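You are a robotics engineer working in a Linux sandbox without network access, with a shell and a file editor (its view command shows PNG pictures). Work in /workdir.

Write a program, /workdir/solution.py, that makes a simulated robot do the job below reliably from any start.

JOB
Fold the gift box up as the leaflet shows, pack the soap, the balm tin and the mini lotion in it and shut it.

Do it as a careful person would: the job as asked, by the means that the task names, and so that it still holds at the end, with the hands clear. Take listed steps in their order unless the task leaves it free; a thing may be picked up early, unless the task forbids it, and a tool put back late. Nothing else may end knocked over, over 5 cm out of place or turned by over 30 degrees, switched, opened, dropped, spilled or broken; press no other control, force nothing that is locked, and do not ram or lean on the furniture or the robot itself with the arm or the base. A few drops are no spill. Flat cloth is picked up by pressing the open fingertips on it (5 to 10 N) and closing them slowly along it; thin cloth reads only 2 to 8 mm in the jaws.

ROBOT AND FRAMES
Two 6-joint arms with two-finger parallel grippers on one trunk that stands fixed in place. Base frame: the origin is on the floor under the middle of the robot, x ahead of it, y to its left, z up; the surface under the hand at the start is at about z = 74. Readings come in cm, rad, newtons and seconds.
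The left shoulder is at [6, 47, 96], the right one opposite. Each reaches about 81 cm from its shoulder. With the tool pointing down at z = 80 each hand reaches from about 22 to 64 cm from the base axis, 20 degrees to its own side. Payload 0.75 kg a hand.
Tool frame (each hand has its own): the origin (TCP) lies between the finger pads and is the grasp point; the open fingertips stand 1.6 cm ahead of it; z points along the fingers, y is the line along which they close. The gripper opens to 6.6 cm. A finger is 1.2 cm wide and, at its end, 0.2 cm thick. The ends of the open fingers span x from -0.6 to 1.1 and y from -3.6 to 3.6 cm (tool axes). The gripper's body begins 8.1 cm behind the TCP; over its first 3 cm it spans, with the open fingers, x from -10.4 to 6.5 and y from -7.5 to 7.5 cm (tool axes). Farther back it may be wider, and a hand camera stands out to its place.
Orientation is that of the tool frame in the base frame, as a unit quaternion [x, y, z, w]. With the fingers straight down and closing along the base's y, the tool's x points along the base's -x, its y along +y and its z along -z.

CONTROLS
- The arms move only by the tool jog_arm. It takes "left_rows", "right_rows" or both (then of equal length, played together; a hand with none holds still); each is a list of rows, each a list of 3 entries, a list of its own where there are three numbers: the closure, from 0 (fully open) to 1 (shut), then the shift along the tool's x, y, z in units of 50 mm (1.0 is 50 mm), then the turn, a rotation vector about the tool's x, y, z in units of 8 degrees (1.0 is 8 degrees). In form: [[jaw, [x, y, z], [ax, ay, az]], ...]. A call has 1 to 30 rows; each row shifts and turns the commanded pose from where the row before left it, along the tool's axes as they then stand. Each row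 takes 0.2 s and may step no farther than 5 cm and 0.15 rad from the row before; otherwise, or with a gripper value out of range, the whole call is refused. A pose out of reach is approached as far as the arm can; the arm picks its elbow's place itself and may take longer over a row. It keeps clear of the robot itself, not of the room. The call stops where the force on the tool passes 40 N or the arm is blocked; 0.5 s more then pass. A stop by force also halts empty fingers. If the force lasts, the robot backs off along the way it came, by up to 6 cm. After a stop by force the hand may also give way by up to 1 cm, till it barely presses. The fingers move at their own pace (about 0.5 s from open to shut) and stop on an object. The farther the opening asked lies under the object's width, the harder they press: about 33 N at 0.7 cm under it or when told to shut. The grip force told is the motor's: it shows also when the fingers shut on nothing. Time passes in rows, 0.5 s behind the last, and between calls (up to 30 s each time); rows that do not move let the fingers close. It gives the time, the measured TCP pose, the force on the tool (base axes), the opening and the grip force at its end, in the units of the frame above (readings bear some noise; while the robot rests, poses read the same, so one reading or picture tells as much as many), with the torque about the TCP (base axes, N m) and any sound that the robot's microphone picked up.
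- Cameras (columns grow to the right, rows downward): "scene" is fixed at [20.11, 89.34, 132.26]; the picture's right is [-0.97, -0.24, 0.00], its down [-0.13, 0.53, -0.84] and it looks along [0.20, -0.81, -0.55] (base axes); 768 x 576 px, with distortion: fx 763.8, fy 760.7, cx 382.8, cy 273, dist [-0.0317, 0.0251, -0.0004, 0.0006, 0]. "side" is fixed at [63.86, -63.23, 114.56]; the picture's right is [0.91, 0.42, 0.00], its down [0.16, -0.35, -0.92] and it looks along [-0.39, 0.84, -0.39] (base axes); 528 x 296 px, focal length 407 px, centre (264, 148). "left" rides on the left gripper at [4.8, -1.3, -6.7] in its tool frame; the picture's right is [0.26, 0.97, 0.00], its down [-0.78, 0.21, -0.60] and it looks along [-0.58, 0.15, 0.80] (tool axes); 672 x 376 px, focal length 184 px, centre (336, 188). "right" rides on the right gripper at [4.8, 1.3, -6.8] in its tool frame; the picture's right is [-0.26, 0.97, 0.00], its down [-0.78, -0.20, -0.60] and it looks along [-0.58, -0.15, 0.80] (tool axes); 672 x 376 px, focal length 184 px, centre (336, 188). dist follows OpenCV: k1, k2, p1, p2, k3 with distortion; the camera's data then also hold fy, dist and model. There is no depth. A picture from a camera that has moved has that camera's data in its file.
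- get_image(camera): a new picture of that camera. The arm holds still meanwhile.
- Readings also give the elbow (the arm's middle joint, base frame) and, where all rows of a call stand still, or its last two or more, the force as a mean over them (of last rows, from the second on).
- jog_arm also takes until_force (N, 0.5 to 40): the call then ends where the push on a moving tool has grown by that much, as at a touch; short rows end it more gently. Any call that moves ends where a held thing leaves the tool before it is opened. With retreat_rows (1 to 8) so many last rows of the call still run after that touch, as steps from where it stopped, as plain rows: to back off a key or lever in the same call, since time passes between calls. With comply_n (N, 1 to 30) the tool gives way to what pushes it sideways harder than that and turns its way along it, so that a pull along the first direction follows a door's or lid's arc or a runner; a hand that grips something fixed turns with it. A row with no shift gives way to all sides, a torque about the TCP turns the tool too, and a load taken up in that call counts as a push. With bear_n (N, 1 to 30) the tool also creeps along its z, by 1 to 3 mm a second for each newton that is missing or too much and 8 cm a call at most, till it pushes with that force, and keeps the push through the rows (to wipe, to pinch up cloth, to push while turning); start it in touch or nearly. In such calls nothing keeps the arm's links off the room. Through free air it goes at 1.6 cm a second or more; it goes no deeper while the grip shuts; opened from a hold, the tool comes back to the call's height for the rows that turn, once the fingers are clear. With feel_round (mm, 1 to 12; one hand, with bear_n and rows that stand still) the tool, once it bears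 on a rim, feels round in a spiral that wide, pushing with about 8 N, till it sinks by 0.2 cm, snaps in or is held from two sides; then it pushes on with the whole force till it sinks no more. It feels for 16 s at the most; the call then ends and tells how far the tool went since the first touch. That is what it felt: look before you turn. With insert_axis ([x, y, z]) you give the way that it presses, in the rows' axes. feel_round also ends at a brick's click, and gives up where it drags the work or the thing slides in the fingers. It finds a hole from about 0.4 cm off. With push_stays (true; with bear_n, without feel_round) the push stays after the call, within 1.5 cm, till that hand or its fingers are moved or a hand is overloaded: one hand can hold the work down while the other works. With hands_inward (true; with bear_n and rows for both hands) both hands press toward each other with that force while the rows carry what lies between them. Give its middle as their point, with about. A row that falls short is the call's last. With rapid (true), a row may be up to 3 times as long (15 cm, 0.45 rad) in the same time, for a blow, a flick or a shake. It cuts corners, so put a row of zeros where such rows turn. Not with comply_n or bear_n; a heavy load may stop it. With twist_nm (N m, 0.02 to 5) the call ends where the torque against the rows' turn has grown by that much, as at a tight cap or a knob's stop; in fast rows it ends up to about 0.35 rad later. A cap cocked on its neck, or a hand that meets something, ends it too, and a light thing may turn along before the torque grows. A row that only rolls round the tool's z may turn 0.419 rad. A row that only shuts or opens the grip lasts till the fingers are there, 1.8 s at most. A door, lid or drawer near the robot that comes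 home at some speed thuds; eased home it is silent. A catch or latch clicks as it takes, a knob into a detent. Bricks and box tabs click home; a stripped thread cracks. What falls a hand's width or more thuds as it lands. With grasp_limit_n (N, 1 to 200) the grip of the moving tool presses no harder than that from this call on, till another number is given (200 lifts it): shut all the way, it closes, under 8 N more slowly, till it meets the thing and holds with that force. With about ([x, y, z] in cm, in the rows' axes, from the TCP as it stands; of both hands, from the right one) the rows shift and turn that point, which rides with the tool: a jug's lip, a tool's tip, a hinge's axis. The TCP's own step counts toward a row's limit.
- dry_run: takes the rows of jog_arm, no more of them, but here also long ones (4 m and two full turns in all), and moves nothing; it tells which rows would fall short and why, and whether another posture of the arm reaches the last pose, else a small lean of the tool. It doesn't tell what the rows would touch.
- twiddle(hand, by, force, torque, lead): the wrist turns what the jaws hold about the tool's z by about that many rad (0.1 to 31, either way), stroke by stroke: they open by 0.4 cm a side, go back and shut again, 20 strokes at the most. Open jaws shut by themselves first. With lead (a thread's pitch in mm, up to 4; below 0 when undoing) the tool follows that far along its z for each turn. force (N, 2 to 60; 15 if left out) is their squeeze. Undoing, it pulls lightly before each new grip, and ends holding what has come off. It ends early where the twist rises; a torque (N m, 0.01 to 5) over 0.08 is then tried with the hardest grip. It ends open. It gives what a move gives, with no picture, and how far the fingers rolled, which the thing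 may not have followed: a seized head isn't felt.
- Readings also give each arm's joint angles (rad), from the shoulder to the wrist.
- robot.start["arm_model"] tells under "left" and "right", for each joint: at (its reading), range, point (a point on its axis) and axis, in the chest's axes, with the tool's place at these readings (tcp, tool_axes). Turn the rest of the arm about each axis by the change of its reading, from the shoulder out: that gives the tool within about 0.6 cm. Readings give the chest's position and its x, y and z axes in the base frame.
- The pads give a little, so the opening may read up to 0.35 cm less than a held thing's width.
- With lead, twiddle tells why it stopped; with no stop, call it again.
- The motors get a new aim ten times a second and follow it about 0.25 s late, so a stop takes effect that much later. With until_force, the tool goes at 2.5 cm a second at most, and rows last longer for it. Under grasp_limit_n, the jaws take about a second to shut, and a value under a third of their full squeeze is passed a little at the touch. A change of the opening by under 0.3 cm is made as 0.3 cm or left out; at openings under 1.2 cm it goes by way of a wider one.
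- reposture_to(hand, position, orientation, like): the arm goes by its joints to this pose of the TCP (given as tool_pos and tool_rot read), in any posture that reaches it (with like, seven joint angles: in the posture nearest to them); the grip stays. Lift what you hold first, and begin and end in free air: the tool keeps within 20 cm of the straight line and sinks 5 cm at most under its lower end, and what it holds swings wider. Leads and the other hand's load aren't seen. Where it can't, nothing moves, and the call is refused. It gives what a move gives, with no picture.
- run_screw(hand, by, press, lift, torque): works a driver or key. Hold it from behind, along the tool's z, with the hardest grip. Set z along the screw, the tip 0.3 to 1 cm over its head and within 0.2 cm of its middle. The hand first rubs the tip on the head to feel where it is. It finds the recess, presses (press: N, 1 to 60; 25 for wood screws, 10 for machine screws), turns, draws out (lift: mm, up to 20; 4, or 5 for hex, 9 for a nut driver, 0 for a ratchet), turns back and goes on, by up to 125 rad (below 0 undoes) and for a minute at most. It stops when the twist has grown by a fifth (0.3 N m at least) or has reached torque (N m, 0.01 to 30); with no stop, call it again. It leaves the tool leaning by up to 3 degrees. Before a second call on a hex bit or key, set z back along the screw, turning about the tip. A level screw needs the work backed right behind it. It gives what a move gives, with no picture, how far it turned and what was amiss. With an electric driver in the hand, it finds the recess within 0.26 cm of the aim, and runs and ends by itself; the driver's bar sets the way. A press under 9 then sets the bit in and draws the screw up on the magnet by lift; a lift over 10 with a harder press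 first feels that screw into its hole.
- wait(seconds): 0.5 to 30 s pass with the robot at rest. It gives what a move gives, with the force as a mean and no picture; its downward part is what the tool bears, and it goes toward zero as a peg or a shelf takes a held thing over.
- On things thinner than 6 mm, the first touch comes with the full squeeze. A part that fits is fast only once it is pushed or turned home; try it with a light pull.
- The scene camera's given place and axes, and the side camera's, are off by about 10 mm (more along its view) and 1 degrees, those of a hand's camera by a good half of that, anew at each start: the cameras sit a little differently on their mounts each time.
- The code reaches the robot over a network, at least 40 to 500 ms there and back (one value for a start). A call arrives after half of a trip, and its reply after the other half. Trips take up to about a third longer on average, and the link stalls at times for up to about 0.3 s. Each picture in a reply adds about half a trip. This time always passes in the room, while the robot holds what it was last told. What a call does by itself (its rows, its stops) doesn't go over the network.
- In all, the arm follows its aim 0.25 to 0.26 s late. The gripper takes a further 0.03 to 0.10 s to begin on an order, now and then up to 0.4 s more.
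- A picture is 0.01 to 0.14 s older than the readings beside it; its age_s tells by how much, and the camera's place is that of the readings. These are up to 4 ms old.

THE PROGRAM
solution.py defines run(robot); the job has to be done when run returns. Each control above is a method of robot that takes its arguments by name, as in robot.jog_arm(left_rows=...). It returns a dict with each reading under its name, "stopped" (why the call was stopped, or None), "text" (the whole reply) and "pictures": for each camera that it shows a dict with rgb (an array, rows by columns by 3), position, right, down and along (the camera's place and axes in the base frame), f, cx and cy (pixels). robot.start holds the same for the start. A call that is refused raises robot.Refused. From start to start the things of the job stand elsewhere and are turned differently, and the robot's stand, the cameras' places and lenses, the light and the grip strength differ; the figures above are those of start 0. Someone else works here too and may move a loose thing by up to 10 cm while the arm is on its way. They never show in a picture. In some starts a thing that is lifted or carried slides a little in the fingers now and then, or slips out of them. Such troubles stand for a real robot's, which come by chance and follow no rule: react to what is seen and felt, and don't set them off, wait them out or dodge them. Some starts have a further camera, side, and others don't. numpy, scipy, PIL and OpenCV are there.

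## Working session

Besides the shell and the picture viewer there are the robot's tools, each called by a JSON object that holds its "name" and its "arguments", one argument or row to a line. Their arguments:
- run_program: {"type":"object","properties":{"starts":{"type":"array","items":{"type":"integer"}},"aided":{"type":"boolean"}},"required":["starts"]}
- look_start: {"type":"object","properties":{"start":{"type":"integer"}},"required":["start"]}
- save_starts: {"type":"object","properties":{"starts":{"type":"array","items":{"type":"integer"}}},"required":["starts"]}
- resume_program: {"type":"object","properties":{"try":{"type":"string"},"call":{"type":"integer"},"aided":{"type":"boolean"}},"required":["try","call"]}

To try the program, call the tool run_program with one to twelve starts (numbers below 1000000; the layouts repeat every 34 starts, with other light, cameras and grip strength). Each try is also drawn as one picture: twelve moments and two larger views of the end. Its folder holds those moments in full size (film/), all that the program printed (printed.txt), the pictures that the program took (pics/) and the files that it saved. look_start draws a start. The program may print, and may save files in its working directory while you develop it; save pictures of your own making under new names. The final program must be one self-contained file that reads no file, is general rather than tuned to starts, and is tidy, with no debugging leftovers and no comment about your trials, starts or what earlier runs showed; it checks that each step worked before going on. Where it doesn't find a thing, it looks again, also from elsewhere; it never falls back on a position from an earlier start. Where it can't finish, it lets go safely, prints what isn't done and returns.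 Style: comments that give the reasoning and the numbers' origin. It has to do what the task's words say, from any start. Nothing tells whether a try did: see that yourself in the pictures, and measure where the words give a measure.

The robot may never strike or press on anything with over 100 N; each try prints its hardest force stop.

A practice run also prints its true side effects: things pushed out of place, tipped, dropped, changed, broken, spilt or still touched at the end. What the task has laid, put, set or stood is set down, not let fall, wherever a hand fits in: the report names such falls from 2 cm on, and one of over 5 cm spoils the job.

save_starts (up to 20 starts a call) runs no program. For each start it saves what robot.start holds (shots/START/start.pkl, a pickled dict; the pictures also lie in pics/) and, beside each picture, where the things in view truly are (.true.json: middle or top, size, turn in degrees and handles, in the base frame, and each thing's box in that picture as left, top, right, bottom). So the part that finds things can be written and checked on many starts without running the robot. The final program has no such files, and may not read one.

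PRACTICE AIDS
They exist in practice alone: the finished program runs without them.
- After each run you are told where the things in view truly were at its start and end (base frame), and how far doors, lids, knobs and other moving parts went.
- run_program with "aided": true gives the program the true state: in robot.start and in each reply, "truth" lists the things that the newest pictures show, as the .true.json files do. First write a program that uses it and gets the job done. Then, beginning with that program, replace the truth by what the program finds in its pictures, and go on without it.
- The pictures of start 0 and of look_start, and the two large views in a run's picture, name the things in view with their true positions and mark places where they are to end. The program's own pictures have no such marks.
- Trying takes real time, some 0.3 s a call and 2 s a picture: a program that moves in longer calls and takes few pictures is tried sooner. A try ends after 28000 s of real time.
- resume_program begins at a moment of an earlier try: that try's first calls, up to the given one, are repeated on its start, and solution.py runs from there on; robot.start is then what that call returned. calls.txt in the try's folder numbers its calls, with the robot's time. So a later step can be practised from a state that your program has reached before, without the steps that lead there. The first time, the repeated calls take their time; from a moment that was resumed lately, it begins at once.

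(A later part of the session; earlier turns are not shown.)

```bash
cd /workdir && cat dev/p7.py | head -80; sed -n 1,200p dev/lib3.py | head -160
```

```text
def wall_arc(b,A,o,u):
    """moves on a circle about the hinge through o: angle, radius, push toward the hinge, push round it"""
    def arc(a,r,fr,fn,**k): b.to(A,o+u*r*cosd(a)+EZ*(r*sind(a)+.14*(1-cosd(a))),F=u*(-fr*cosd(a)-fn*sind(a))+EZ*(-fr*sind(a)+fn*cosd(a)),**k)
    return arc
class Job(Bot):
    def drag(s,x,y,yaw,F=7):
        pts={s.L:V(0,12,.27),s.R:min([V(-11,-9,.27),V(-6,-14.5,.27)],key=lambda q:np.linalg.norm(s.c+s.B@q-SH['right']))}
        for A,q in pts.items():
            R=s.toward(A,q); s.over(A,q+EZ*.8,R,corner(R),1)
        for A,q in pts.items(): s.to(A,q,F=(0,0,-F))
        s.go('press')
        c0,y0=s.c.copy(),s.W.yaw; c1=V(x,y,TABLE); n=int(max(np.linalg.norm(c1-c0),abs(yaw-y0)/5))+1
        for i in range(1,n+1):
            s.c=c0+(c1-c0)*i/n; s.B=rz(y0+(yaw-y0)*i/n)
            for A,q in pts.items(): s.to(A,q,s.toward(A,q),F=(0,0,-F),n=1)
        s.go('drag')
        for A,q in pts.items(): s.to(A,q+EZ*2)
        s.up(s.L,10); s.go('off'); s.W.moved(2,8,c1,yaw); s.see('left',(30,20,12,8,5,3,2))
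    def check(s,cam,cm=.5,deg=2,**folds):
        s.W.moved(cm,deg); sweeps=[]
        for n,(a,spread,*span) in folds.items():
            n=n.replace('_',' '); s.W.fold(n,a,spread)
            if span: sweeps.append((n,np.arange(span[0],span[1]+1,spread)))
        return s.see(cam,(14,9,6,4,3,2),sweeps)
    def butt(s,A,R,o,u,L,F,w=6.6):
        q=o+u*(L+.45); s.over(A,q+EZ*.7,R,corner(R,u,w),1-w/6.6,z=2.5 if np.linalg.norm(s.at(A)-q)<8 else 9)
        s.to(A,q-EZ*.15,F=-EZ*2); s.go()
        for extra in(1.2,.8,.8):
            gap=(s.now(A)-o)@u-L
            if gap<-.03 and extra<1: break
            q=s.at(A); q[2]=max(q[2],s.now(A)[2]-.05)
            s.to(A,q,F=-u*F-EZ*3,jaw=1-max(1.5,A.w-2*max(gap,0)-extra)/6.6,n=4); s.go(); A.P=corner(R,u,A.w); s.show([A],'butt')
        A.rebase(); h=s.now(A)-u*L
        return h,wall_arc(s,A,h,u)
    def brace(s,A,F):
        s.to(A,s.at(A),F=V(F[0],F[1],(A.force)[2]),n=3)
    def nudge(s,A,R,o,u,L,top,F=11,fn=1.2,w=6.6):
        h,arc=s.butt(A,R,o,u,L,5,w); rise=0; other=s.L if A is s.R else s.R; s.brace(other,u*F*.5); arc(0,L,F*.7,-3,n=1)
        while rise<L*math.radians(top)-.01:
            rise=min(rise+.1+.4*min(rise,.8),L*math.radians(top)); arc(math.degrees(rise/L),L,F*min(1,.7+rise*.3),min(fn*(1+rise/3),rise*10-2),n=1)
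        s.go('lift'); held=np.linalg.norm(s.now(A)-h)>L-.8; rest=max(3,.55*top-4)
        s.brace(other,(0,0)); arc(rest,L,F*.4,0,n=4); arc(rest,L+.9,0,0,jaw=1-w/6.6,P=corner(R,u,w),n=3); s.go('free')
        return held
    def side(s,name,R,y1,y2):
        sg=1 if name=='far_side' else -1; L=4.76; need=lambda a:.355*(.45*a+14); A=s.L; u=EX*sg; top=24
        for i in range(8):
            held=s.nudge(A,R,V(sg*8.65,y1,0),u,L,top); s.check('left',**{name:(4,3)})
            if not held: top=max(14,top-5); continue
            if top<17: top+=10; continue
            arc=wall_arc(s,A,V(sg*8.65,y2,0),u)
            arc(0,L+.9,0,0); s.go(); arc(0,L-.5,2,0)
            for a,r in((10,4.3),(20,4.1),(30,3.9),(40,3.7),(55,3.6),(68,3.6)): arc(a,r,3*(a<35),need(a)/4.5)
            s.go('scoop'); s.check('left',**{name:(65,8,0,80)})
            if s.W.angle(name.replace('_',' '))>45: break
            s.up(A,7); arc(45,9,0,0)
        s.press(name,R,y2)
    def dwell(s,t): s.last=s.r.wait(seconds=t); s.calls+=1; s.upd(s.last); s.show([],'dwell')
    def press(s,name,R,y,F=10.5,t=25):
        sg=1 if name=='far_side' else -1; need=lambda a:.355*(.45*a+14); A=s.L; u=EX*sg; arc=wall_arc(s,A,V(sg*8.65,y,0),u)
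        arc(80,3.8,0,need(80)/4,jaw=1,P=corner(R,u,0),n=4)
        for a in range(92,141,12): arc(a,3.9,0,need(a)/3.8)
        arc(142,3.9,0,F); s.go('over'); s.dwell(t)
        for a in(135,122,110,*range(103,65,-6)): arc(a,4,0,max(0,(a-85)/10),n=1)
        arc(62,6.4,0,0); s.up(A,9); s.go('rest'); s.check('left',**{name:(82,8),name[:-4]+'front_ear':(-4,5),name[:-4]+'back_ear':(-4,5)})
    def ear(s,sg,e,top=150,t=4,th=82):
        A=s.L; n=V(sg*cosd(th),0,sind(th)); o=V(sg*8.65,e*6.57,.135)+n*2.7
        def pose(a):
            d=e*EY*cosd(a)+V(-sg*sind(th),0,cosd(th))*sind(a); return o+d*4.5,frame(-n*cosd(11)+d*sind(11),sg*d)
        q,R=pose(-3); s.over(A,q+n*3.3,R,TIP,.4); s.to(A,q); s.go(learn=True); s.to(A,q,jaw=1,n=3); s.go('grip')
        for a in np.linspace(0,top,22): s.to(A,*pose(a),n=1)
        s.go('turn'); s.dwell(t)
        for a in np.linspace(top,88,10)[1:]: s.to(A,*pose(a),n=1)
        s.go('back'); q,R=pose(88); s.to(A,q,jaw=.65,n=3); s.to(A,q+n*3.5); s.up(A,9); s.go('rest')
    def grip_wall(s,q,R):
        A=s.L; s.over(A,q+EX*np.sign(q[0])*.3,R,TIP,.4); s.to(A,q,jaw=1,n=4); s.go('grip')
    def tilt_front(s,top=74):
        A=s.L; R=rot(EY,-4)@lean(0,36,x=-EY); o=V(0,-6.9,.135); q=V(-8.77,0,1.9); s.grip_wall(q,R)
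        def swing(a): Q=rot(EX,a); s.to(A,o+Q@(q-o),Q@R,n=1)
        for a in np.linspace(0,top,12)[1:]: swing(a)
        s.go('tilt'); s.dwell(6)
import numpy as np, cv2, pickle, math
from scipy.spatial.transform import Rotation as Rot
np.set_printoptions(precision=2, suppress=True, linewidth=200)
V=lambda *a:np.array(a,float)
def unit(v):
    v=np.asarray(v,float); return v/np.linalg.norm(v)
def frame(z,x):
    z=unit(z); x=np.asarray(x,float); x=unit(x-z*(x@z)); return np.column_stack([x,np.cross(z,x),z])
def framey(z,y):
    z=unit(z); y=np.asarray(y,float); y=unit(y-z*(y@z)); return np.column_stack([np.cross(y,z),y,z])
def rz(deg): return Rz(math.radians(deg))
def rot(ax,deg): return cv2.Rodrigues(unit(ax)*math.radians(deg))[0]
cosd=lambda a:math.cos(math.radians(a)); sind=lambda a:math.sin(math.radians(a))
EX,EY,EZ=np.eye(3)
_log=open('log.txt','w')
def log(*a): print(*a,file=_log,flush=True)
#KIN
#VIS
HALF=V(.0028,.013,.007,.0045,.003,.0055)
STIFF=V(88,250,220,50,80,15)
TIP=V(.25,0,1.6)
class Stuck(Exception): pass
def sag(q): return V(0,-.023-.028*(math.sin(q[1]+A1)-.6),-.0065,0,-.003,0)
def lean(lx,ly,x=None,y=None):
    z=-unit(V(math.tan(math.radians(lx)),math.tan(math.radians(ly)),1))
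    return frame(z,x) if x is not None else framey(z,y)
def corner(R,side=None,w=6.6):
    x=.25+.6*np.clip(-R[2,0]*5,-1,1)
    return V(x,0 if side is None else np.sign(R[:,1]@side)*w/2,1.6)
class Arm:
    def __init__(s,h,rd,world):
        s.h=h; s.world=world; s.read(rd); s.bias=np.zeros(6); s.sync(); s.qc=s.q+sag(s.q); s.jaw=max(0,min(1,1-s.w/6.6)); s.rows=[]; s.P=TIP
    def errors(s): i=World.AT[s.h]; return s.world.x[i:i+6],s.world.x[i+6:i+9]
    def pose(s,q): dq,dp=s.errors(); p,R=fk(s.h,q+dq); return p+dp,R
    @property
    def goal(s): return s.pose(s.qd)
    @property
    def here(s): return s.pose(s.q)
    def sync(s): s.qd=s.q.copy(); s.qc=s.q.copy(); s.play=np.zeros(6); s.force=np.zeros(3)
    def rebase(s): s.qd=s.q.copy()
    def read(s,rd): s.q=joints(s.h,rd); s.w=rd[s.h+'_gripper_width']; s.F=V(*rd[s.h+'_contact_force'])
    def solve(s,p,R):
        dq,dp=s.errors(); q=ik(s.h,p-dp,R)
        if q is None: raise Stuck(f'the {s.h} hand cannot reach {p}')
        return q-dq
    def aim(s,q):
        s.play=np.clip(s.play+(q-s.qd)/0.002,-1,1); s.qd=q; p,R,J=fk(s.h,q,True)
        qc=q+sag(q)+s.bias+HALF*s.play+J.T@np.r_[s.force/100,np.cross(R@s.P/100,s.force)]/STIFF
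        p0,Ra=fk(s.h,s.qc); p1,Rb=fk(s.h,qc); s.qc=qc; w=Rot.from_matrix(Ra.T@Rb).as_rotvec()
        n=int(max(np.linalg.norm(p1-p0)/4.9,np.linalg.norm(w)/.148))+1
        for i in range(n): s.rows.append([float(s.jaw),((Ra@turn(w*i/n)).T@(p1-p0)/5/n).tolist(),(w/n/math.radians(8)).tolist()])
    def line(s,tip,R,P,jaw=None,force=(0,0,0),step=2.5,n=None):
        p0,Ra=s.goal; t0=p0+Ra@P; s.P=P; f0=s.force; f1=np.asarray(force,float); j0=s.jaw; j1=j0 if jaw is None else jaw
        w=Rot.from_matrix(Ra.T@R).as_rotvec()
        n=n or max(1,int(math.ceil(max(np.linalg.norm(tip-t0)/step,np.linalg.norm(w)/.13,np.linalg.norm(f1-f0)/5))))
        for i in range(1,n+1):
            u=i/n; Ri=Ra@turn(w*u); s.force=f0+(f1-f0)*u; s.jaw=j0+(j1-j0)*u
            s.aim(s.solve(t0+(tip-t0)*u-Ri@P,Ri))
    def travel(s,tip,R,P,jaw=None):
        """by the joints, so that the wrist never winds up; the tip is kept on the straight line's height"""
        qa,qb=s.qd,s.solve(tip-R@P,R); p,Ra=s.goal; ta=p+Ra@P; s.P=P; s.force=np.zeros(3); s.jaw=s.jaw if jaw is None else jaw
        n=int(max(np.linalg.norm(tip-ta)/4,np.abs(qb-qa).max()/.14))+1
        for i in range(1,n+1):
            q=qa+(qb-qa)*i/n; p,Ri=s.pose(q); dz=ta[2]+(tip[2]-ta[2])*i/n-(p+Ri@P)[2]
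            if dz>0: q[1]-=dz/np.linalg.norm((p-SH[s.h])[:2])
            s.aim(q)
    def learn(s):
        if np.linalg.norm(s.here[0]-s.goal[0])<3: s.bias+=(s.qd-s.q)*np.where(np.abs(s.play)>.9,1,.5)
SHORT=lambda n:'gw' if n=='far wing' else ''.join(w[0] for w in n.split())
class Bot:
    def __init__(s,robot):
        s.r=robot; s.last=robot.start if 'left_joint angles' in robot.start else {**robot.wait(seconds=.5),**robot.start}; s.W=World(s.last); s.L,s.R=[Arm(h,s.last,s.W) for h in ('left','right')]; s.T={}; s.upd(s.last); s.calls=0; s.adopt(); s.t0=None
    def upd(s,r):
        for t in s.T.values(): t['old']=1
        for t in r.get('truth',[]) or []: s.T[t['name'].replace('gift box ','').replace('right','far').replace('left','near').replace('lid wing','wing').replace('tuck ','').replace('lid flap','flap')]=t
    def adopt(s): s.c,s.B=s.W.c,s.W.B
    def ang(s): return ' '.join(f"{SHORT(n)}={t['now']:.0f}{'?'*t.get('old',0)}" for n,t in sorted(s.T.items()) if 'now' in t and abs(t['now'])>2.5)
    def to(s,A,q,R=None,P=None,F=(0,0,0),**k):
        """queue a straight move of tool point P to q; all in the box frame"""
        A.line(s.c+s.B@np.asarray(q,float),A.goal[1] if R is None else s.B@R,A.P if P is None else P,force=s.B@np.asarray(F,float),**k)
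    def at(s,A,P=None): p,R=A.goal; return (p+R@(A.P if P is None else P)-s.c)@s.B
    def now(s,A,P=None): p,R=A.here; return (p+R@(A.P if P is None else P)-s.c)@s.B
    def go(s,tag=None,learn=False,**kw):
        arms=[A for A in (s.L,s.R) if A.rows]
        if not arms: return
        n=max(len(A.rows) for A in arms)
        rows={A.h+'_rows':A.rows+[[A.jaw,[0,0,0],[0,0,0]]]*(n-len(A.rows)) for A in arms}
        for A in arms: A.rows=[]
        for i in range(0,n,30):
            s.last=s.r.jog_arm(**{k:r[i:i+30] for k,r in rows.items()},**kw); s.calls+=1
            odd=s.last['stopped'] or 'out of reach' in s.last['text']
            if odd: break
        s.upd(s.last)
        for A in (s.L,s.R): A.read(s.last)
        if tag is not None or odd: s.show(arms,tag)
        for A in (s.L,s.R):
            if s.last['stopped'] and (A in arms or 'force' in s.last['stopped']) or A.h+' hand out of reach' in s.last['text']:
                A.sync()
                if 'left the tool' in s.last['text']: A.qc+=sag(A.q)+A.bias
            elif learn and not odd and A in arms: A.learn()
        return not odd
    def truth(s):
        if 'gift box' not in s.T: return ''
        b=s.T['gift box']; e=V(*b['centre'][:2],b['yaw'])-V(*s.c[:2],math.degrees(math.atan2(s.B[1,0],s.B[0,0])))
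        if s.t0 is not None: e-=s.t0
        return ','.join(f'{x:.1f}' for x in e)+(f" T{b['tilt']}" if b['tilt'] else '')+' '+s.ang()
    def show(s,arms,tag):
        f=lambda v,d=1:','.join(f'{x:.{d}f}' for x in v); out=f"#{s.calls} {tag}"
        for a in arms: out+=f" {a.h[0]} {f(s.now(a))} e {f(s.now(a)-s.at(a))} F {f(a.F@s.B,0)}"+(f" w{a.w:.1f}" if .2<a.w<6.4 else '')
        snd=[l for l in s.last['text'].split('\n') if l and not l.startswith(('t:','left_','right_','chest','left joints','right joints','stops so'))]
        log(out,'|',s.truth(),str(snd)[:400] if snd else '')
    def see(s,name,reaches=(14,9,6,4,3,2),sweeps=()):
        r=s.r.get_image(camera=name); s.calls+=1; s.upd(r); W=s.W; cam=W.view(name,r)
        for a in sweeps: W.sweep(cam,*a)
        n=W.fit(cam,reaches); s.adopt()
        if not W.tuning or not n: log(f"#{s.calls} see {name} n{n} {W.share:.2f}",' '.join(f'{SHORT(h)}={W.angle(h):.0f}' for h in HINGES if abs(W.angle(h))>2.5),'|',s.truth())
        pickle.dump((W.x,W.P,W.mount,W.tuning,[(A.bias,A.qd,A.qc,A.play,A.force,A.jaw,A.P) for A in(s.L,s.R)],s.t0,s.T),open(f'w{s.calls}.pkl','wb'))
        return n
    def up(s,A,z=9):
        q=s.at(A,TIP)
        if A.force.any(): s.to(A,q,P=TIP); s.to(A,q+EZ*.4,n=2)
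        s.to(A,(q[0],q[1],max(z,q[2])),P=TIP)
    def over(s,A,q,R,P,jaw,z=9):
        s.up(A,z); a=s.at(A,TIP)
        if A is s.L and a[0]*q[0]<-9 and min(a[1],q[1])<4: A.travel(s.c+s.B@V(0,6,z),s.B@R,P,jaw)
        A.travel(s.c+s.B@V(q[0],q[1],max(z,q[2]+1.5)),s.B@R,P,jaw); s.to(A,(q[0],q[1],q[2]+1.5)); s.go(learn=True)
        s.to(A,q); s.go(learn=True)
    def toward(s,A,q,deg=None):
        d=SH[A.h]-s.c-s.B@V(*q); d[2]=0; D=np.linalg.norm(d); d=unit(d)@s.B
        deg=np.interp(D,[50,58,65,70,75],[0,15,28,40,50]) if deg is None else deg
        return frame(-EZ*cosd(deg)-d*sind(deg),d)
    def hold(s,A,x,y,R,F=16):
        s.over(A,(x,y,1.1),R,corner(R),1); s.to(A,(x,y,.27),F=(0,0,-F)); s.go('hold')
    def park(s,A,z=12):
        s.up(A,z); A.travel(V(32,40 if A is s.L else -22,98),frame([0,0,-1],[-1,0,0]),TIP); s.go(learn=True)
    def survey(s):
        W=s.W; wide=(50,36,24,16,10,6,4,3,2)
        if not W.find_blank(W.view('scene',s.last)): raise Stuck('no blank')
        for h in('left','right'): W.fit(W.view(h,s.last),wide)
        s.adopt(); s.park(s.R)
        for A,poses in((s.L,[(40,20,90,0,0,180),(44,16,82,10,25,270),(32,14,84,-7,36,270),(34,20,81,0,30,180),(38,30,84,0,20,90),(48,18,84,-15,-10,20),(42,32,82,15,-10,90),(48,24,82,-20,0,180)]),
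                       (s.R,[(36,0,90,0,-15,180),(40,8,82,-25,-30,200),(38,10,82,-15,-42,270),(42,6,86,-5,-40,270),(30,4,81,12,-25,270),(36,6,84,-15,-25,100),(40,4,84,-30,-10,180),(32,8,82,0,-35,180)])):
            for i,(x,y,z,lx,ly,hd) in enumerate(poses):
                A.travel(V(x,y,z),lean(lx,ly,x=rz(hd)@EX),TIP,0); s.go(learn=True); s.see(A.h,wide if i<3 else wide[3:])
            s.park(A)
        s.see('scene'); W.tuning=False
        if 'gift box' in s.T: b=s.T['gift box']; s.t0=V(*b['centre'][:2],0)-V(*s.c[:2],0)
        log('cal',np.degrees(W.x[:6]).round(1),W.x[6:12],np.degrees(W.x[15:21]).round(1),W.x[21:27],s.t0)
    def restore(s,path):
        W=s.W; W.x,W.P,W.mount,W.tuning,arms,s.t0,T=pickle.load(open(path,'rb')); s.T={**T,**s.T}; s.adopt(); s.calls=int(path.split('/w')[-1][:-4])
        for A,a in zip((s.L,s.R),arms): A.bias,A.qd,A.qc,A.play,A.force,A.jaw,A.P=a
def snap(b,name,cam):
    r=b.r.get_image(camera=cam); b.calls+=1; b.upd(r); cv2.imwrite(name+'.png',r['pictures'][cam]['rgb'][...,::-1])
```

```bash
cd /workdir && for s in 33 23 8; do echo "--- $s"; sed -n '1,/raise_sides/p' runs/045_start$s/log.txt | cut -c1-200 | grep -v "z\b" | head -32; done; sed -n '/raise_sides/,$p' runs/045_start23/log.txt | head -40 | cut -c1-240
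```

```text
--- 33
== #0 t=0 survey
cal SLLLLLLLLRRRRRRRRS [ 1.  -0.1  0.  -2.  -0.5 -1.8] [ 1.2  0.3 -0.6 -2.5 -1.3 -0.2] [-0.32 -0.04  0.  ] 36.9,10.9,-13.3
== #38 t=58 place_blank
-- #38 t=58 try 0: the blank does not slide into reach
#43 drag<act2 l -0.3,12.1,0.1 e -0.3,0.1,-0.2 F 0,1,13 w0.00 r -3.1,-14.8,0.3 e -0.1,-0.3,0.0 F -2,-6,12 w0.00 | 0.0,0.0,0.3   
#44 drag<act2 l -0.2,12.1,0.1 e -0.2,0.1,-0.2 F 2,0,-1 w0.00 r -3.4,-14.2,0.4 e -0.4,0.3,0.1 F -5,-5,11 w0.00 | 1.3,-0.2,-8.0   
#45 drag<act2 l 0.0,12.0,10.0 e 0.0,0.0,-0.0 F -1,0,-3 w0.00 r -2.9,-14.4,9.8 e 0.1,0.1,-0.2 F 1,1,-2 w0.00 | 1.5,-0.1,-7.0   
#47 LOOK SL at 41.4,19.9,-2.2   | 0.1,0.1,0.2 
-- #47 t=73 try 1: the blank does not slide into reach
#52 drag<act2 l -0.3,12.2,0.1 e -0.3,0.2,-0.2 F -2,0,8 w0.00 r -6.1,-14.7,0.2 e -0.1,-0.2,-0.0 F -3,-4,16 w0.00 | 0.1,0.1,0.2   
#53 drag<act2 l -0.2,12.4,0.2 e -0.2,0.4,-0.1 F 3,-1,-2 w0.00 r -6.5,-14.3,0.2 e -0.5,0.2,-0.1 F 2,4,5 w0.00 | 1.4,-0.4,-7.0   
#54 drag<act2 l 0.0,12.1,10.2 e 0.0,0.1,0.2 F 0,-0,-1 w0.00 r -5.2,-14.4,9.4 e 0.5,-0.4,-0.6 F 0,1,-2 w0.00 | 1.6,-0.6,-6.0   
#56 LOOK SL at 41.6,19.4,-0.7   | 0.0,0.0,-0.3 
-- #56 t=82 try 2: the blank does not slide into reach
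#61 drag<act2 l -0.5,12.3,0.0 e -0.5,0.3,-0.2 F -3,2,10 w0.00 r -5.9,-14.9,0.2 e 0.1,-0.4,-0.1 F -5,-10,12 w0.00 | 0.1,0.1,-0.3   
#62 drag<act2 l -0.0,12.2,0.1 e -0.0,0.2,-0.2 F 2,-1,-2 w0.00 r -5.8,-14.7,0.3 e 0.2,-0.2,-0.0 F -2,-4,9 w0.00 | 1.6,-0.2,-5.0   
#63 drag<act2 l 0.1,11.8,10.0 e 0.1,-0.2,0.0 F -0,0,-2 w0.00 r -6.0,-13.7,10.1 e -0.3,0.4,0.1 F 0,0,-2 w0.00 | 1.6,-0.1,-5.0   
#65 LOOK SL at 41.5,19.9,-0.1   | 0.1,0.0,0.1 
-- #65 t=92 try 3: the blank does not slide into reach
#70 drag<act2 l -0.3,12.1,0.1 e -0.3,0.1,-0.2 F -2,0,10 w0.00 r -6.4,-14.6,0.2 e -0.4,-0.1,-0.1 F -3,-4,12 w0.00 | 0.1,0.0,0.1   
#71 drag<act2 l -0.1,12.2,0.0 e -0.1,0.2,-0.2 F 3,-1,-2 w0.00 r -6.2,-14.3,0.3 e -0.2,0.2,0.1 F 4,7,5 w0.00 | 1.3,-0.2,-4.0   
#72 drag<act2 l -0.2,12.1,10.0 e -0.2,0.1,-0.0 F -1,-0,-1 w0.00 r -5.9,-14.0,9.6 e -0.2,0.1,-0.4 F 0,1,-2 w0.00 | 1.2,-0.4,-4.0   
#74 LOOK SL at 41.1,19.6,0.8   | 0.1,0.0,0.2 
-- #74 t=101 try 4: the blank does not slide into reach
#79 drag<act2 l -0.2,12.2,0.1 e -0.2,0.2,-0.2 F -2,2,10 w0.00 r -6.2,-14.8,0.2 e -0.2,-0.3,-0.1 F -2,-3,12 w0.00 | 0.1,0.0,0.2   
#80 drag<act2 l 0.1,12.1,0.1 e 0.1,0.1,-0.2 F 3,-1,-0 w0.00 r -6.1,-14.7,0.2 e -0.1,-0.2,-0.0 F -0,-1,11 w0.00 | 0.9,-0.2,-3.0   
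#81 drag<act2 l -0.2,12.0,9.8 e -0.2,-0.0,-0.2 F -0,0,-2 w0.00 r -5.8,-14.1,9.7 e -0.1,-0.1,-0.3 F -0,1,-2 w0.00 | 0.9,-0.3,-3.0   
#83 LOOK SL at 40.8,19.7,1.9   | 0.1,0.0,0.1 
== #83 t=111 raise_sides
--- 23
== #0 t=0 survey
cal SLLLLLLLLRRRRRRRRS [-0.5 -0.3  0.3  1.1 -2.6 -2.7] [-0.7 -0.4  0.4  3.2 -2.8  3.4] [-0.69 -0.    0.  ] 34.2,26.5,2.1
== #38 t=62 place_blank
-- #38 t=62 try 0: the blank does not slide into reach
#43 drag<act2 l -0.3,12.2,0.1 e -0.3,0.2,-0.2 F 1,0,3 w0.00 r -3.1,-14.5,0.1 e -0.1,-0.0,-0.2 F -2,-4,9 w0.00 | 0.1,0.3,-0.1   
#44 drag<act2 l -0.3,12.5,0.1 e -0.3,0.5,-0.2 F -4,4,7 w0.00 r -4.2,-13.7,0.2 e -1.2,0.8,-0.0 F 1,6,4 w0.00 | -1.3,1.3,-2.0   
#45 drag<act2 l -0.2,11.9,10.0 e -0.2,-0.1,-0.0 F -1,0,-2 w0.00 r -2.7,-14.0,9.5 e 0.0,0.0,-0.5 F -0,-0,-2 w0.00 | -1.0,1.1,-1.0   
#47 LOOK SL at 39.0,23.1,4.0   | -0.0,0.0,0.0 
-- #47 t=75 try 1: the blank does not slide into reach
#52 drag<act2 l -0.3,12.2,0.1 e -0.3,0.2,-0.2 F -0,1,10 w0.00 r -6.1,-14.9,0.1 e -0.1,-0.4,-0.2 F -4,-9,14 w0.00 | -0.0,0.0,0.0   
#53 drag<act2 l -0.2,12.8,0.0 e -0.2,0.8,-0.2 F -6,6,13 w0.00 r -7.1,-14.0,0.2 e -1.1,0.5,-0.1 F 3,6,4 w0.00 | -0.4,0.6,-2.0   
#54 drag<act2 l -0.0,12.2,9.7 e -0.0,0.2,-0.3 F -0,1,-2 w0.00 r -6.1,-14.0,9.4 e -0.4,0.0,-0.6 F -1,0,-2 w0.00 | -0.3,0.4,-2.0   
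#56 LOOK SL at 39.7,22.5,2.7   | 0.0,-0.1,0.3 
== #56 t=86 raise_sides
--- 8
== #0 t=0 survey
cal SLLLLLLLLRRRRRRRRS [-1.7  0.2 -0.3  4.9  1.4  4.3] [-0.9  0.  -0.7  3.6  1.8 -1.9] [ 0.46 -0.08  0.  ] 48.6,22.3,25.3
== #38 t=60 place_blank
-- #38 t=60 try 0: the blank does not slide into reach
#43 drag<act2 l -0.1,12.2,0.1 e -0.1,0.2,-0.2 F -2,1,13 w0.00 r -6.1,-14.5,0.2 e -0.1,-0.0,-0.1 F -3,-2,10 w0.00 | 0.0,0.0,0.7   
#44 drag<act2 l 0.0,12.3,0.1 e 0.0,0.3,-0.2 F 4,-1,-1 w0.00 r -4.9,-15.5,-0.1 e 1.1,-1.0,-0.4 F 7,4,1 w0.00 | 2.4,-0.3,7.0   
#45 drag<act2 l -0.0,12.0,10.0 e -0.0,0.0,0.0 F -0,1,-2 w0.00 r -5.9,-14.0,9.7 e -0.2,0.0,-0.3 F 1,-1,-2 w0.00 | 2.4,-0.3,7.0   
#47 LOOK SL at 42.4,21.8,11.8   | -0.0,-0.1,0.2 
-- #47 t=74 try 1: the blank does not slide into reach
#52 drag<act2 l -0.3,12.2,0.1 e -0.3,0.2,-0.2 F 0,0,9 w0.00 r -6.1,-14.6,0.2 e -0.1,-0.1,-0.1 F -3,-5,13 w0.00 | -0.0,-0.0,0.2   
#53 drag<act2 l -0.1,12.1,0.1 e -0.1,0.1,-0.2 F 2,-3,-1 w0.00 r -5.3,-15.0,0.2 e 0.7,-0.5,-0.0 F 4,2,4 w0.00 | 0.8,-0.2,3.0   
#54 drag<act2 l 0.0,12.1,10.0 e 0.0,0.1,-0.0 F -0,-1,-2 w0.00 r -6.4,-13.7,9.8 e -0.7,0.3,-0.2 F 0,-0,-2 w0.00 | 0.4,-0.0,1.0   
#56 LOOK SL at 40.5,22.1,6.3   | -0.1,-0.1,-0.3 
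== #56 t=84 raise_sides
== #56 t=86 raise_sides
-- #56 t=86 try 0: the far side does not stay folded
#59 hold<act2 r -1.0,-6.2,0.3 e 0.0,-0.2,-0.0 F -4,-8,26 w0.00 | 0.1,0.2,0.3   
#62 butt<pry l 13.7,-1.8,-0.2 e -0.1,0.2,-0.1 F -5,4,7 | 0.2,0.2,-0.7   
#63 butt<pry l 14.4,-1.6,-0.3 e 0.6,0.4,-0.2 F 5,-0,4 w4.86 | 0.1,0.3,0.3   
#64 butt<pry l 13.9,-1.2,-0.2 e 0.8,0.8,-0.3 F 9,0,0 w3.85 | -0.2,0.4,1.3   
#65 pry<act2 l 13.0,-0.9,1.4 e 0.0,0.4,-0.5 F 16,-1,-1 w3.89 r -1.2,-5.8,0.3 e -0.2,0.2,-0.0 F -6,-1,24 w0.00 | -0.4,0.5,2.3 fs=18  
#66 pry<act2 l 14.3,-1.5,0.6 e 0.1,-0.3,-0.1 F 5,-2,-2 r -1.2,-6.0,0.1 e -0.2,0.0,-0.2 F -2,-1,23 w0.00 | -0.4,0.5,2.3 fs=5  
#68 LOOK SL at 39.4,23.0,5.5 fs=6  | -0.1,-0.0,-0.5 fs=5
#69 scoop<act2 l 14.7,0.8,-0.1 e 0.3,-0.2,-0.1 F 4,-2,-3 | -0.1,-0.0,-0.5 fs=5  
#70 scoop<act2 l 10.9,1.4,3.7 e 0.9,0.4,0.3 F 8,-0,-1 | -0.3,-0.0,0.5 fs=59  
#72 LOOK SL at 39.1,23.1,6.5 fs=60  | -0.0,-0.1,-0.5 fs=60
#73 overbend<act2 l 7.2,1.3,3.9 e 1.6,0.3,1.3 F 10,1,15 w0.42 | -0.6,0.1,2.5 fs=103  
#75 overbend<act2 l 9.9,0.1,5.4 e -1.8,-0.3,-3.6 F 1,-6,-20 w0.20 | 0.1,0.1,0.5 T4 fs=72 nfe=3 ns=3  
#77 LOOK Sl! at 39.4,22.3,6.4 fs=64 OFF fs-8 | -0.2,0.9,0.6 T4 fs=72 nfe=3 ns=3
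-- #77 t=144 try 1: the far side does not stay folded
#80 overbend<act2 l 8.6,1.9,4.2 e 3.1,0.9,1.6 F 10,-2,7 w0.24 | -0.0,0.6,2.6 fs=91  
#82 overbend<act2 l 11.3,0.4,6.4 e -0.4,-0.0,-2.6 F -2,-7,-21 w0.20 | 1.0,0.6,-0.4 T6 fs=65 nfe=3 ns=5  
#86 let_go<look l 11.9,0.4,7.3 e -0.5,-2.0,-12.7 F 1,-2,1 w0.57 | 1.0,0.3,-0.4 fs=64 stopped in row 1 (right hand): the force on the tool passed its limit at 40 N (the readings are from after the stop); the commanded pose is now the measure
#88 let_go<look l 14.9,4.2,21.9 e 2.0,1.6,1.9 F -0,0,-1 w2.07 | 1.0,0.3,-0.4 fs=64  
#90 let_go<look r -1.6,-8.6,13.7 e 0.2,0.3,1.7 F -1,0,-2 w1.54 | 0.8,0.3,-0.4 fs=63  
#94 LOOK s!l!SL at 40.2,22.7,6.2 fs=63  | -0.0,-0.1,-0.2 fs=63
-- #94 t=198 try 2: the far side does not stay folded
#97 hold<act2 r -1.3,-6.0,0.2 e -0.3,0.0,-0.0 F -4,-6,16 w0.00 | -0.0,-0.1,-0.2 fs=63 right hand out of reach, approached as far as the arm can: row 4 (row 4: joint 2 at its end (1 is at the shoulder); short by 1.6 cm and 0.035 rad)  BUMPED
#100 let_go<raise_side r -3.4,-9.6,7.9 e -0.7,-0.8,-4.1 F -0,0,-2 w1.52 | -2.2,-2.4,3.8 fs=63  
#103 LOOK SL at 38.0,20.4,9.7 fs=63  | -0.0,-0.0,0.3 fs=63
-- #103 t=213 try 3: the far side does not stay folded
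#106 hold<act2 r -1.1,-6.1,0.2 e -0.1,-0.1,-0.1 F -3,-4,26 w0.00 | 0.5,1.3,0.3 fs=63  
#109 overbend<act2 l 6.1,1.0,3.0 e 0.5,-0.0,0.4 F 9,-3,7 w0.00 | 0.5,1.3,0.3 fbe=-4 ffe=-5 fs=140  
#111 overbend<act2 l 12.2,0.5,8.9 e 0.5,0.0,-0.1 F -1,0,-1 w0.00 | 0.3,1.4,1.3 fbe=-8 ffe=-8 fs=87  
#113 LOOK SL at 38.3,21.7,11.1 fs=87  | -0.0,0.0,-0.1 fbe=-8 ffe=-8 fs=87
-- #113 t=254 try 0: the near side does not stay folded
#116 butt<pry l -13.6,-3.1,-0.2 e 0.3,-0.1,-0.0 F 2,-1,2 | -0.0,0.0,-0.1 fbe=-8 ffe=-8 fs=86  
#117 butt<pry l -14.0,-3.2,-0.3 e -0.2,-0.2,-0.1 F -4,-1,1 w5.06 | -0.0,0.0,-0.1 fbe=-8 ffe=-8 fs=86  
#118 pry<act2 l -11.3,-2.6,2.0 e 1.5,0.5,0.2 F -1,1,-2 w4.99 r -1.8,-7.3,0.1 e -0.1,-0.1,-0.2 F 2,-4,25 w0.00 | 0.1,0.0,-0.1 fbe=-8 ffe=-8 fs=86  
#119 pry<act2 l -14.2,-3.1,0.9 e -0.1,0.1,0.2 F 3,-3,-4 r -1.7,-7.3,0.2 e -0.0,-0.1,-0.1 F -1,-3,25 w0.00 | -0.0,0.0,-0.1 fbe=-8 ffe=-8 fs=86  
#121 LOOK SL at 38.3,21.7,10.9 ns=-5 OFF ns-5 | -0.0,-0.0,0.1 fbe=-8 ffe=-8 fs=86
-- #121 t=267 try 1: the near side does not stay folded
#124 butt<pry l -14.0,-2.9,-0.3 e -0.1,0.1,-0.1 F -5,11,16 | 0.1,-0.0,0.1 fbe=-8 ffe=-8 fs=86  
#125 butt<pry l -14.2,-3.0,-0.5 e -0.3,-0.0,-0.3 F -9,6,9 w4.44 | 0.1,-0.0,0.1 fbe=-8 ffe=-8 fs=86  
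```

```bash
cd /workdir && sed -n '/#116 butt/,$p' runs/045_start23/log.txt | head -60 | sed 's/fbe=-8 ffe=-8 fs=86//' | cut -c1-220; sed -n '/raise_sides/,$p' runs/045_start8/log.txt | head -24 | cut -c1-220
```

```text
#116 butt<pry l -13.6,-3.1,-0.2 e 0.3,-0.1,-0.0 F 2,-1,2 | -0.0,0.0,-0.1   
#117 butt<pry l -14.0,-3.2,-0.3 e -0.2,-0.2,-0.1 F -4,-1,1 w5.06 | -0.0,0.0,-0.1   
#118 pry<act2 l -11.3,-2.6,2.0 e 1.5,0.5,0.2 F -1,1,-2 w4.99 r -1.8,-7.3,0.1 e -0.1,-0.1,-0.2 F 2,-4,25 w0.00 | 0.1,0.0,-0.1   
#119 pry<act2 l -14.2,-3.1,0.9 e -0.1,0.1,0.2 F 3,-3,-4 r -1.7,-7.3,0.2 e -0.0,-0.1,-0.1 F -1,-3,25 w0.00 | -0.0,0.0,-0.1   
#121 LOOK SL at 38.3,21.7,10.9 ns=-5 OFF ns-5 | -0.0,-0.0,0.1 
-- #121 t=267 try 1: the near side does not stay folded
#124 butt<pry l -14.0,-2.9,-0.3 e -0.1,0.1,-0.1 F -5,11,16 | 0.1,-0.0,0.1   
#125 butt<pry l -14.2,-3.0,-0.5 e -0.3,-0.0,-0.3 F -9,6,9 w4.44 | 0.1,-0.0,0.1   
#126 pry<act2 l -13.0,-3.1,1.0 e -0.1,-0.1,-0.2 F -10,-2,-5 w4.51 r -1.6,-7.5,0.1 e 0.0,-0.2,-0.2 F 4,-1,23 w0.00 | 0.1,-0.0,0.1 T1  ns=15  
#127 pry<act2 l -13.7,-3.1,0.5 e 0.3,-0.1,0.2 F -1,-0,-3 r -1.6,-7.4,0.2 e 0.0,-0.1,-0.1 F -1,-1,24 w0.00 | 0.2,-0.0,-0.9   
#129 LOOK SL at 38.5,21.7,10.6 ns=-3 OFF ns-5 | 0.0,-0.0,-0.6 
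#130 scoop<act2 l -13.5,1.2,0.7 e 0.8,-0.8,0.7 F 6,-6,-1 | 0.0,-0.0,-0.6 fbe=-8? ffe=-8 fs=86  
#131 scoop<act2 l -9.6,1.7,3.6 e 0.4,-0.3,0.2 F -0,0,-2 | 0.0,-0.0,-0.6   
#133 LOOK SL at 38.5,21.8,10.6 ns=-0  | 0.0,-0.1,-0.6 
-- #133 t=281 try 2: the near side does not stay folded
#134 over<hold l -13.4,0.1,6.7 e 1.6,0.1,0.3 F 9,-0,-1 r -2.0,-7.3,2.2 e -1.0,-1.3,-0.4 F 4,4,-4 w0.00 | 0.0,-0.1,-0.6  left hand out of reach, approached as far as the arm can: row 8 (row 8: the arm would meet the robot
#136 let_go<raise_side l -15.2,3.4,19.0 e -1.1,0.4,-1.0 F 1,0,-2 | 0.0,-0.1,-0.6   
#138 let_go<raise_side r -4.8,-10.9,12.8 e -1.2,-0.9,0.8 F 0,0,-2 w1.54 | 0.0,-0.1,-0.6 fbe=-8? ffe=-8 fs=86  
#141 LOOK SL at 38.5,21.8,10.6 fs=86 ffe=-8 fbe=-9  | -0.0,-0.1,-0.6 
-- #141 t=294 try 3: the near side does not stay folded
#144 hold<act2 r -1.3,-6.2,0.2 e -0.3,-0.2,-0.1 F -6,-9,29 w0.00 | -0.0,0.1,0.4   
#145 over<butt l -11.8,-3.8,13.4 e 2.1,-0.8,11.2 F -1,-0,-3 | -0.0,0.1,0.4  stopped in row 11 (left hand): the force on the tool passed its limit at 40 N (the readings are from after the stop); the commanded pose is now 
#147 let_go<raise_side l -7.9,-1.5,21.3 e 1.1,-0.4,1.3 F 1,1,-3 | 0.1,0.1,0.4   
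#149 let_go<raise_side r -0.7,-6.6,14.6 e 1.9,2.3,2.6 F -0,0,-2 w1.52 | -0.2,0.1,-0.6   
#152 LOOK SL at 38.4,22.0,10.6 fs=86 ffe=-8 fbe=-9  | -0.1,-0.1,-0.6 
-- #152 t=311 try 4: the near side does not stay folded
#155 hold<act2 r -0.2,-4.7,0.3 e 0.8,1.3,0.0 F 0,-1,1 w0.00 | -0.1,-0.1,-0.6  right hand out of reach, approached as far as the arm can: row 4 (row 4: joint 2 at its end (1 is at the shoulder); short by 1.5 cm and 0.035 
#158 let_go<raise_side r -0.1,-4.3,0.9 e 1.6,3.3,-11.1 F -4,-5,1 w0.59 | -0.2,-0.2,-0.6  right hand out of reach, approached as far as the arm can: row 1 (row 1: joint 2 at its end (1 is at the shoulder); short by 2.8 cm
#160 let_go<raise_side r 0.4,-3.7,2.0 e 1.9,3.8,-10.0 F -4,-4,1 w1.69 | -0.4,-0.1,-0.6  right hand out of reach, approached as far as the arm can: row 1 (row 1: joint 2 at its end (1 is at the shoulder); short by 2.0 cm 
#163 LOOK SL at 38.0,21.9,10.2 fs=86 ffe=-8 fbe=-9  | -0.1,-0.0,-0.2 
-- #163 t=323 try 5: the near side does not stay folded
#166 hold<act2 r -0.1,-3.8,1.1 e 0.9,2.2,0.8 F 1,1,2 w0.00 | -0.1,-0.0,-0.2  right hand out of reach, approached as far as the arm can: row 3 (row 3: joint 2 at its end (1 is at the shoulder); short by 0.8 cm and 0.017 r
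#169 let_go<raise_side r -0.2,-3.1,1.9 e 1.4,3.7,-10.1 F -7,-6,2 w0.59 | -0.1,-0.0,-0.2  right hand out of reach, approached as far as the arm can: row 1 (row 1: joint 2 at its end (1 is at the shoulder); short by 2.5 cm
#171 let_go<raise_side r 0.2,-2.5,2.9 e 1.7,3.9,-9.1 F -5,-4,2 w1.69 | -0.1,-0.0,-0.2  right hand out of reach, approached as far as the arm can: row 1 (row 1: joint 2 at its end (1 is at the shoulder); short by 2.0 cm a
#174 LOOK SL at 38.0,21.9,10.2 fs=86 ffe=-8 fbe=-9  | -0.1,-0.0,-0.2 
-- #174 t=336 try 6: the near side does not stay folded
#177 hold<act2 r -0.2,-4.5,0.2 e 0.8,1.5,-0.1 F -0,-1,5 w0.00 | -0.1,-0.1,-0.2  right hand out of reach, approached as far as the arm can: row 4 (row 4: joint 2 at its end (1 is at the shoulder); short by 0.8 cm and 0.01
#180 let_go<raise_side r 0.2,-3.9,1.2 e 1.7,3.5,-10.8 F -6,-5,2 w0.59 | -0.2,-0.1,-0.2  right hand out of reach, approached as far as the arm can: row 1 (row 1: joint 2 at its end (1 is at the shoulder); short by 2.1 cm 
#182 let_go<raise_side r 0.6,-3.5,2.1 e 1.7,3.7,-9.9 F -2,-3,2 w1.69 | -0.2,-0.1,-0.2  right hand out of reach, approached as far as the arm can: row 1 (row 1: joint 2 at its end (1 is at the shoulder); short by 3.0 cm a
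#185 LOOK SL at 37.9,21.9,10.1 fs=86 ffe=-8 fbe=-9  | 0.0,-0.1,-0.1 
-- #185 t=349 try 7: the near side does not stay folded
#188 hold<act2 r -0.2,-4.3,0.2 e 0.8,1.7,-0.1 F 3,1,3 w0.00 | -0.1,-0.1,-0.1  right hand out of reach, approached as far as the arm can: row 4 (row 4: joint 2 at its end (1 is at the shoulder); short by 1.6 cm and 0.035 
#191 let_go<raise_side r -0.2,-3.9,0.6 e 1.4,3.3,-11.4 F -5,-6,3 w0.59 | -0.2,-0.1,-0.1  right hand out of reach, approached as far as the arm can: row 1 (row 1: joint 2 at its end (1 is at the shoulder); short by 3.0 cm
#193 let_go<raise_side r 0.1,-3.5,1.4 e 1.5,3.6,-10.6 F -3,-5,3 w1.69 | -0.4,-0.1,-0.1  right hand out of reach, approached as far as the arm can: row 1 (row 1: joint 2 at its end (1 is at the shoulder); short by 3.0 cm 
#196 LOOK SL at 37.6,21.9,9.7 fs=86 ffe=-8 fbe=-9  | -0.1,-0.1,0.3 
-- #196 t=361 try 8: the near side does not stay folded
#199 hold<act2 r -0.1,-4.2,0.2 e 0.9,1.8,-0.0 F 3,2,9 w0.00 | -0.1,-0.1,0.3  right hand out of reach, approached as far as the arm can: row 5 (row 5: joint 2 at its end (1 is at the shoulder); short by 1.5 cm and 0.035 r
#202 let_go<raise_side r -0.2,-3.7,0.7 e 1.3,3.4,-11.3 F 1,-1,6 w0.57 | -0.2,-0.1,-0.7  right hand out of reach, approached as far as the arm can: row 1 (row 1: joint 2 at its end (1 is at the shoulder); short by 2.9 cm 
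#204 let_go<raise_side r -0.1,-3.6,0.8 e 1.3,3.4,-11.2 F -4,-7,5 w1.65 | -0.2,-0.1,-0.7  right hand out of reach, approached as far as the arm can: row 1 (row 1: joint 2 at its end (1 is at the shoulder); short by 3.2 cm
#207 LOOK SL at 37.4,21.9,9.5 fs=86 ffe=-8 fbe=-9  | -0.0,-0.1,-0.5 
-- #207 t=374 try 9: the near side does not stay folded
#210 hold<act2 r -0.4,-3.9,0.3 e 0.6,2.1,-0.0 F 0,-1,9 w0.00 | -0.0,-0.1,-0.5  right hand out of reach, approached as far as the arm can: row 4 (row 4: joint 2 at its end (1 is at the shoulder); short by 0.8 cm and 0.017
#213 let_go<raise_side r -0.6,-3.4,0.6 e 1.2,3.4,-11.4 F -2,-3,8 w0.55 | -0.0,-0.1,-0.5  right hand out of reach, approached as far as the arm can: row 1 (row 1: joint 2 at its end (1 is at the shoulder); short by 3.2 cm
#215 let_go<raise_side r -0.5,-3.2,0.8 e 1.3,3.6,-11.2 F -5,-5,5 w1.63 | -0.0,-0.1,-0.5  right hand out of reach, approached as far as the arm can: row 1 (row 1: joint 2 at its end (1 is at the shoulder); short by 3.0 cm
#218 LOOK SL at 37.4,21.9,9.5 fs=86 ffe=-8 fbe=-9  | -0.0,-0.1,-0.5 
-- #218 t=387 try 10: the near side does not stay folded
#221 hold<act2 r -1.2,-6.2,0.2 e -0.2,-0.2,-0.0 F 0,1,19 w0.00 | -0.1,-0.5,-0.5   
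#224 butt<pry l -13.1,-3.4,0.2 e 0.7,-0.4,0.3 F 8,-3,7 | -0.1,-0.5,-0.5   
#225 butt<pry l -13.1,-3.2,0.3 e 0.7,-0.2,0.2 F 4,-4,-4 w5.35 | -0.1,-0.5,-0.5   
#226 pry<act2 l -11.0,-2.9,2.2 e 1.2,0.3,0.2 F 0,-1,-4 w5.35 r -1.2,-6.2,0.2 e -0.2,-0.2,-0.1 F 7,3,21 w0.00 | -0.1,-0.5,-0.5   
== #56 t=84 raise_sides
-- #56 t=84 try 0: the far side does not stay folded
#59 hold<act2 r -1.0,-6.3,0.2 e -0.0,-0.3,-0.1 F -3,-4,24 w0.00 | -0.1,-0.1,-0.3   
#62 butt<pry l 14.0,-1.7,-0.2 e 0.1,0.3,-0.1 F -5,4,5 | -0.0,-0.0,-0.3   
#63 butt<pry l 14.5,-1.5,-0.2 e 0.6,0.5,-0.1 F 6,0,1 w4.29 | -0.1,-0.0,0.7   
#64 pry<act2 l 12.9,-1.2,1.7 e -0.1,0.3,-0.3 F 14,-1,-2 w4.37 r -1.1,-6.1,0.2 e -0.1,-0.1,-0.0 F -9,-5,23 w0.00 | -0.3,0.1,1.7 fs=22  
#65 pry<act2 l 14.1,-2.0,0.9 e -0.1,-0.5,0.0 F 4,-1,-2 r -1.1,-6.1,0.2 e -0.1,-0.1,-0.1 F -3,-3,24 w0.00 | -0.3,0.1,1.7 fs=7  
#67 LOOK SL at 40.3,22.1,7.9 fs=9  | -0.1,0.1,0.1 fs=7
#68 scoop<act2 l 14.5,0.6,0.2 e 0.2,-0.4,0.2 F 4,-2,-2 | -0.1,0.1,0.1 fs=7  
#69 scoop<act2 l 10.8,1.1,3.9 e 0.8,0.1,0.5 F 8,-1,-1 | -0.3,0.2,1.1 fs=62  
#71 LOOK SL at 40.1,22.3,8.8 fs=64  | -0.1,-0.0,0.2 fs=63
#72 overbend<act2 l 5.8,1.0,3.6 e 0.2,-0.0,0.9 F 1,4,12 w0.47 | -0.5,0.1,2.2 fs=124  
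#74 overbend<act2 l 11.7,0.3,8.7 e 0.0,-0.2,-0.3 F 1,0,1 w0.00 | -0.4,0.1,2.2 fs=65 stopped in row 13 (left hand): the held thing left the tool; the commanded pose is now the measured one  BUMPED stopped in row 13 (left 
#76 let_go<raise_side l 12.5,2.6,19.6 e -0.1,0.2,-0.4 F -0,0,-2 w1.48 | -0.4,0.1,2.2 fs=65  
#78 let_go<raise_side r -2.3,-8.1,18.5 e 0.6,0.7,6.5 F 2,1,-2 w1.48 | -0.7,-0.0,2.2 fs=65  
#81 LOOK SL at 39.5,22.5,10.4 fs=64  | -0.1,-0.2,0.6 fs=65
-- #81 t=150 try 1: the far side does not stay folded
#84 hold<act2 r -1.2,-5.8,1.1 e -0.2,0.2,0.8 F -4,-3,1 w0.00 | -0.1,-0.2,0.6 fs=65  
#87 overbend<act2 l 4.7,0.4,2.2 e -0.9,-0.6,-0.4 F 1,-2,-0 w0.00 | -4.8,-0.8,-3.4 fs=94  
#89 overbend<act2 l 12.1,0.2,9.1 e 0.4,-0.3,0.1 F -0,0,-3 w0.00 | -5.5,-0.8,-4.4 fs=81  
#91 LOOK SL at 34.3,21.8,6.0 fs=83  | -0.2,-0.2,0.0 fs=81
-- #91 t=190 try 0: the near side does not stay folded
#94 hold<act2 r -1.0,-5.4,1.5 e -0.0,0.6,1.2 F 0,1,1 w0.00 | -0.2,-0.2,0.0 fs=81  
#95 over<butt l -14.0,8.9,8.8 e -0.1,11.9,6.6 F 2,0,0 | -0.2,-0.2,0.0 fs=81 left hand out of reach, approached as far as the arm can: row 1 (row 1: the arm would meet the robot's body; short by 1.2 cm and 0.017 rad)  BUM
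```

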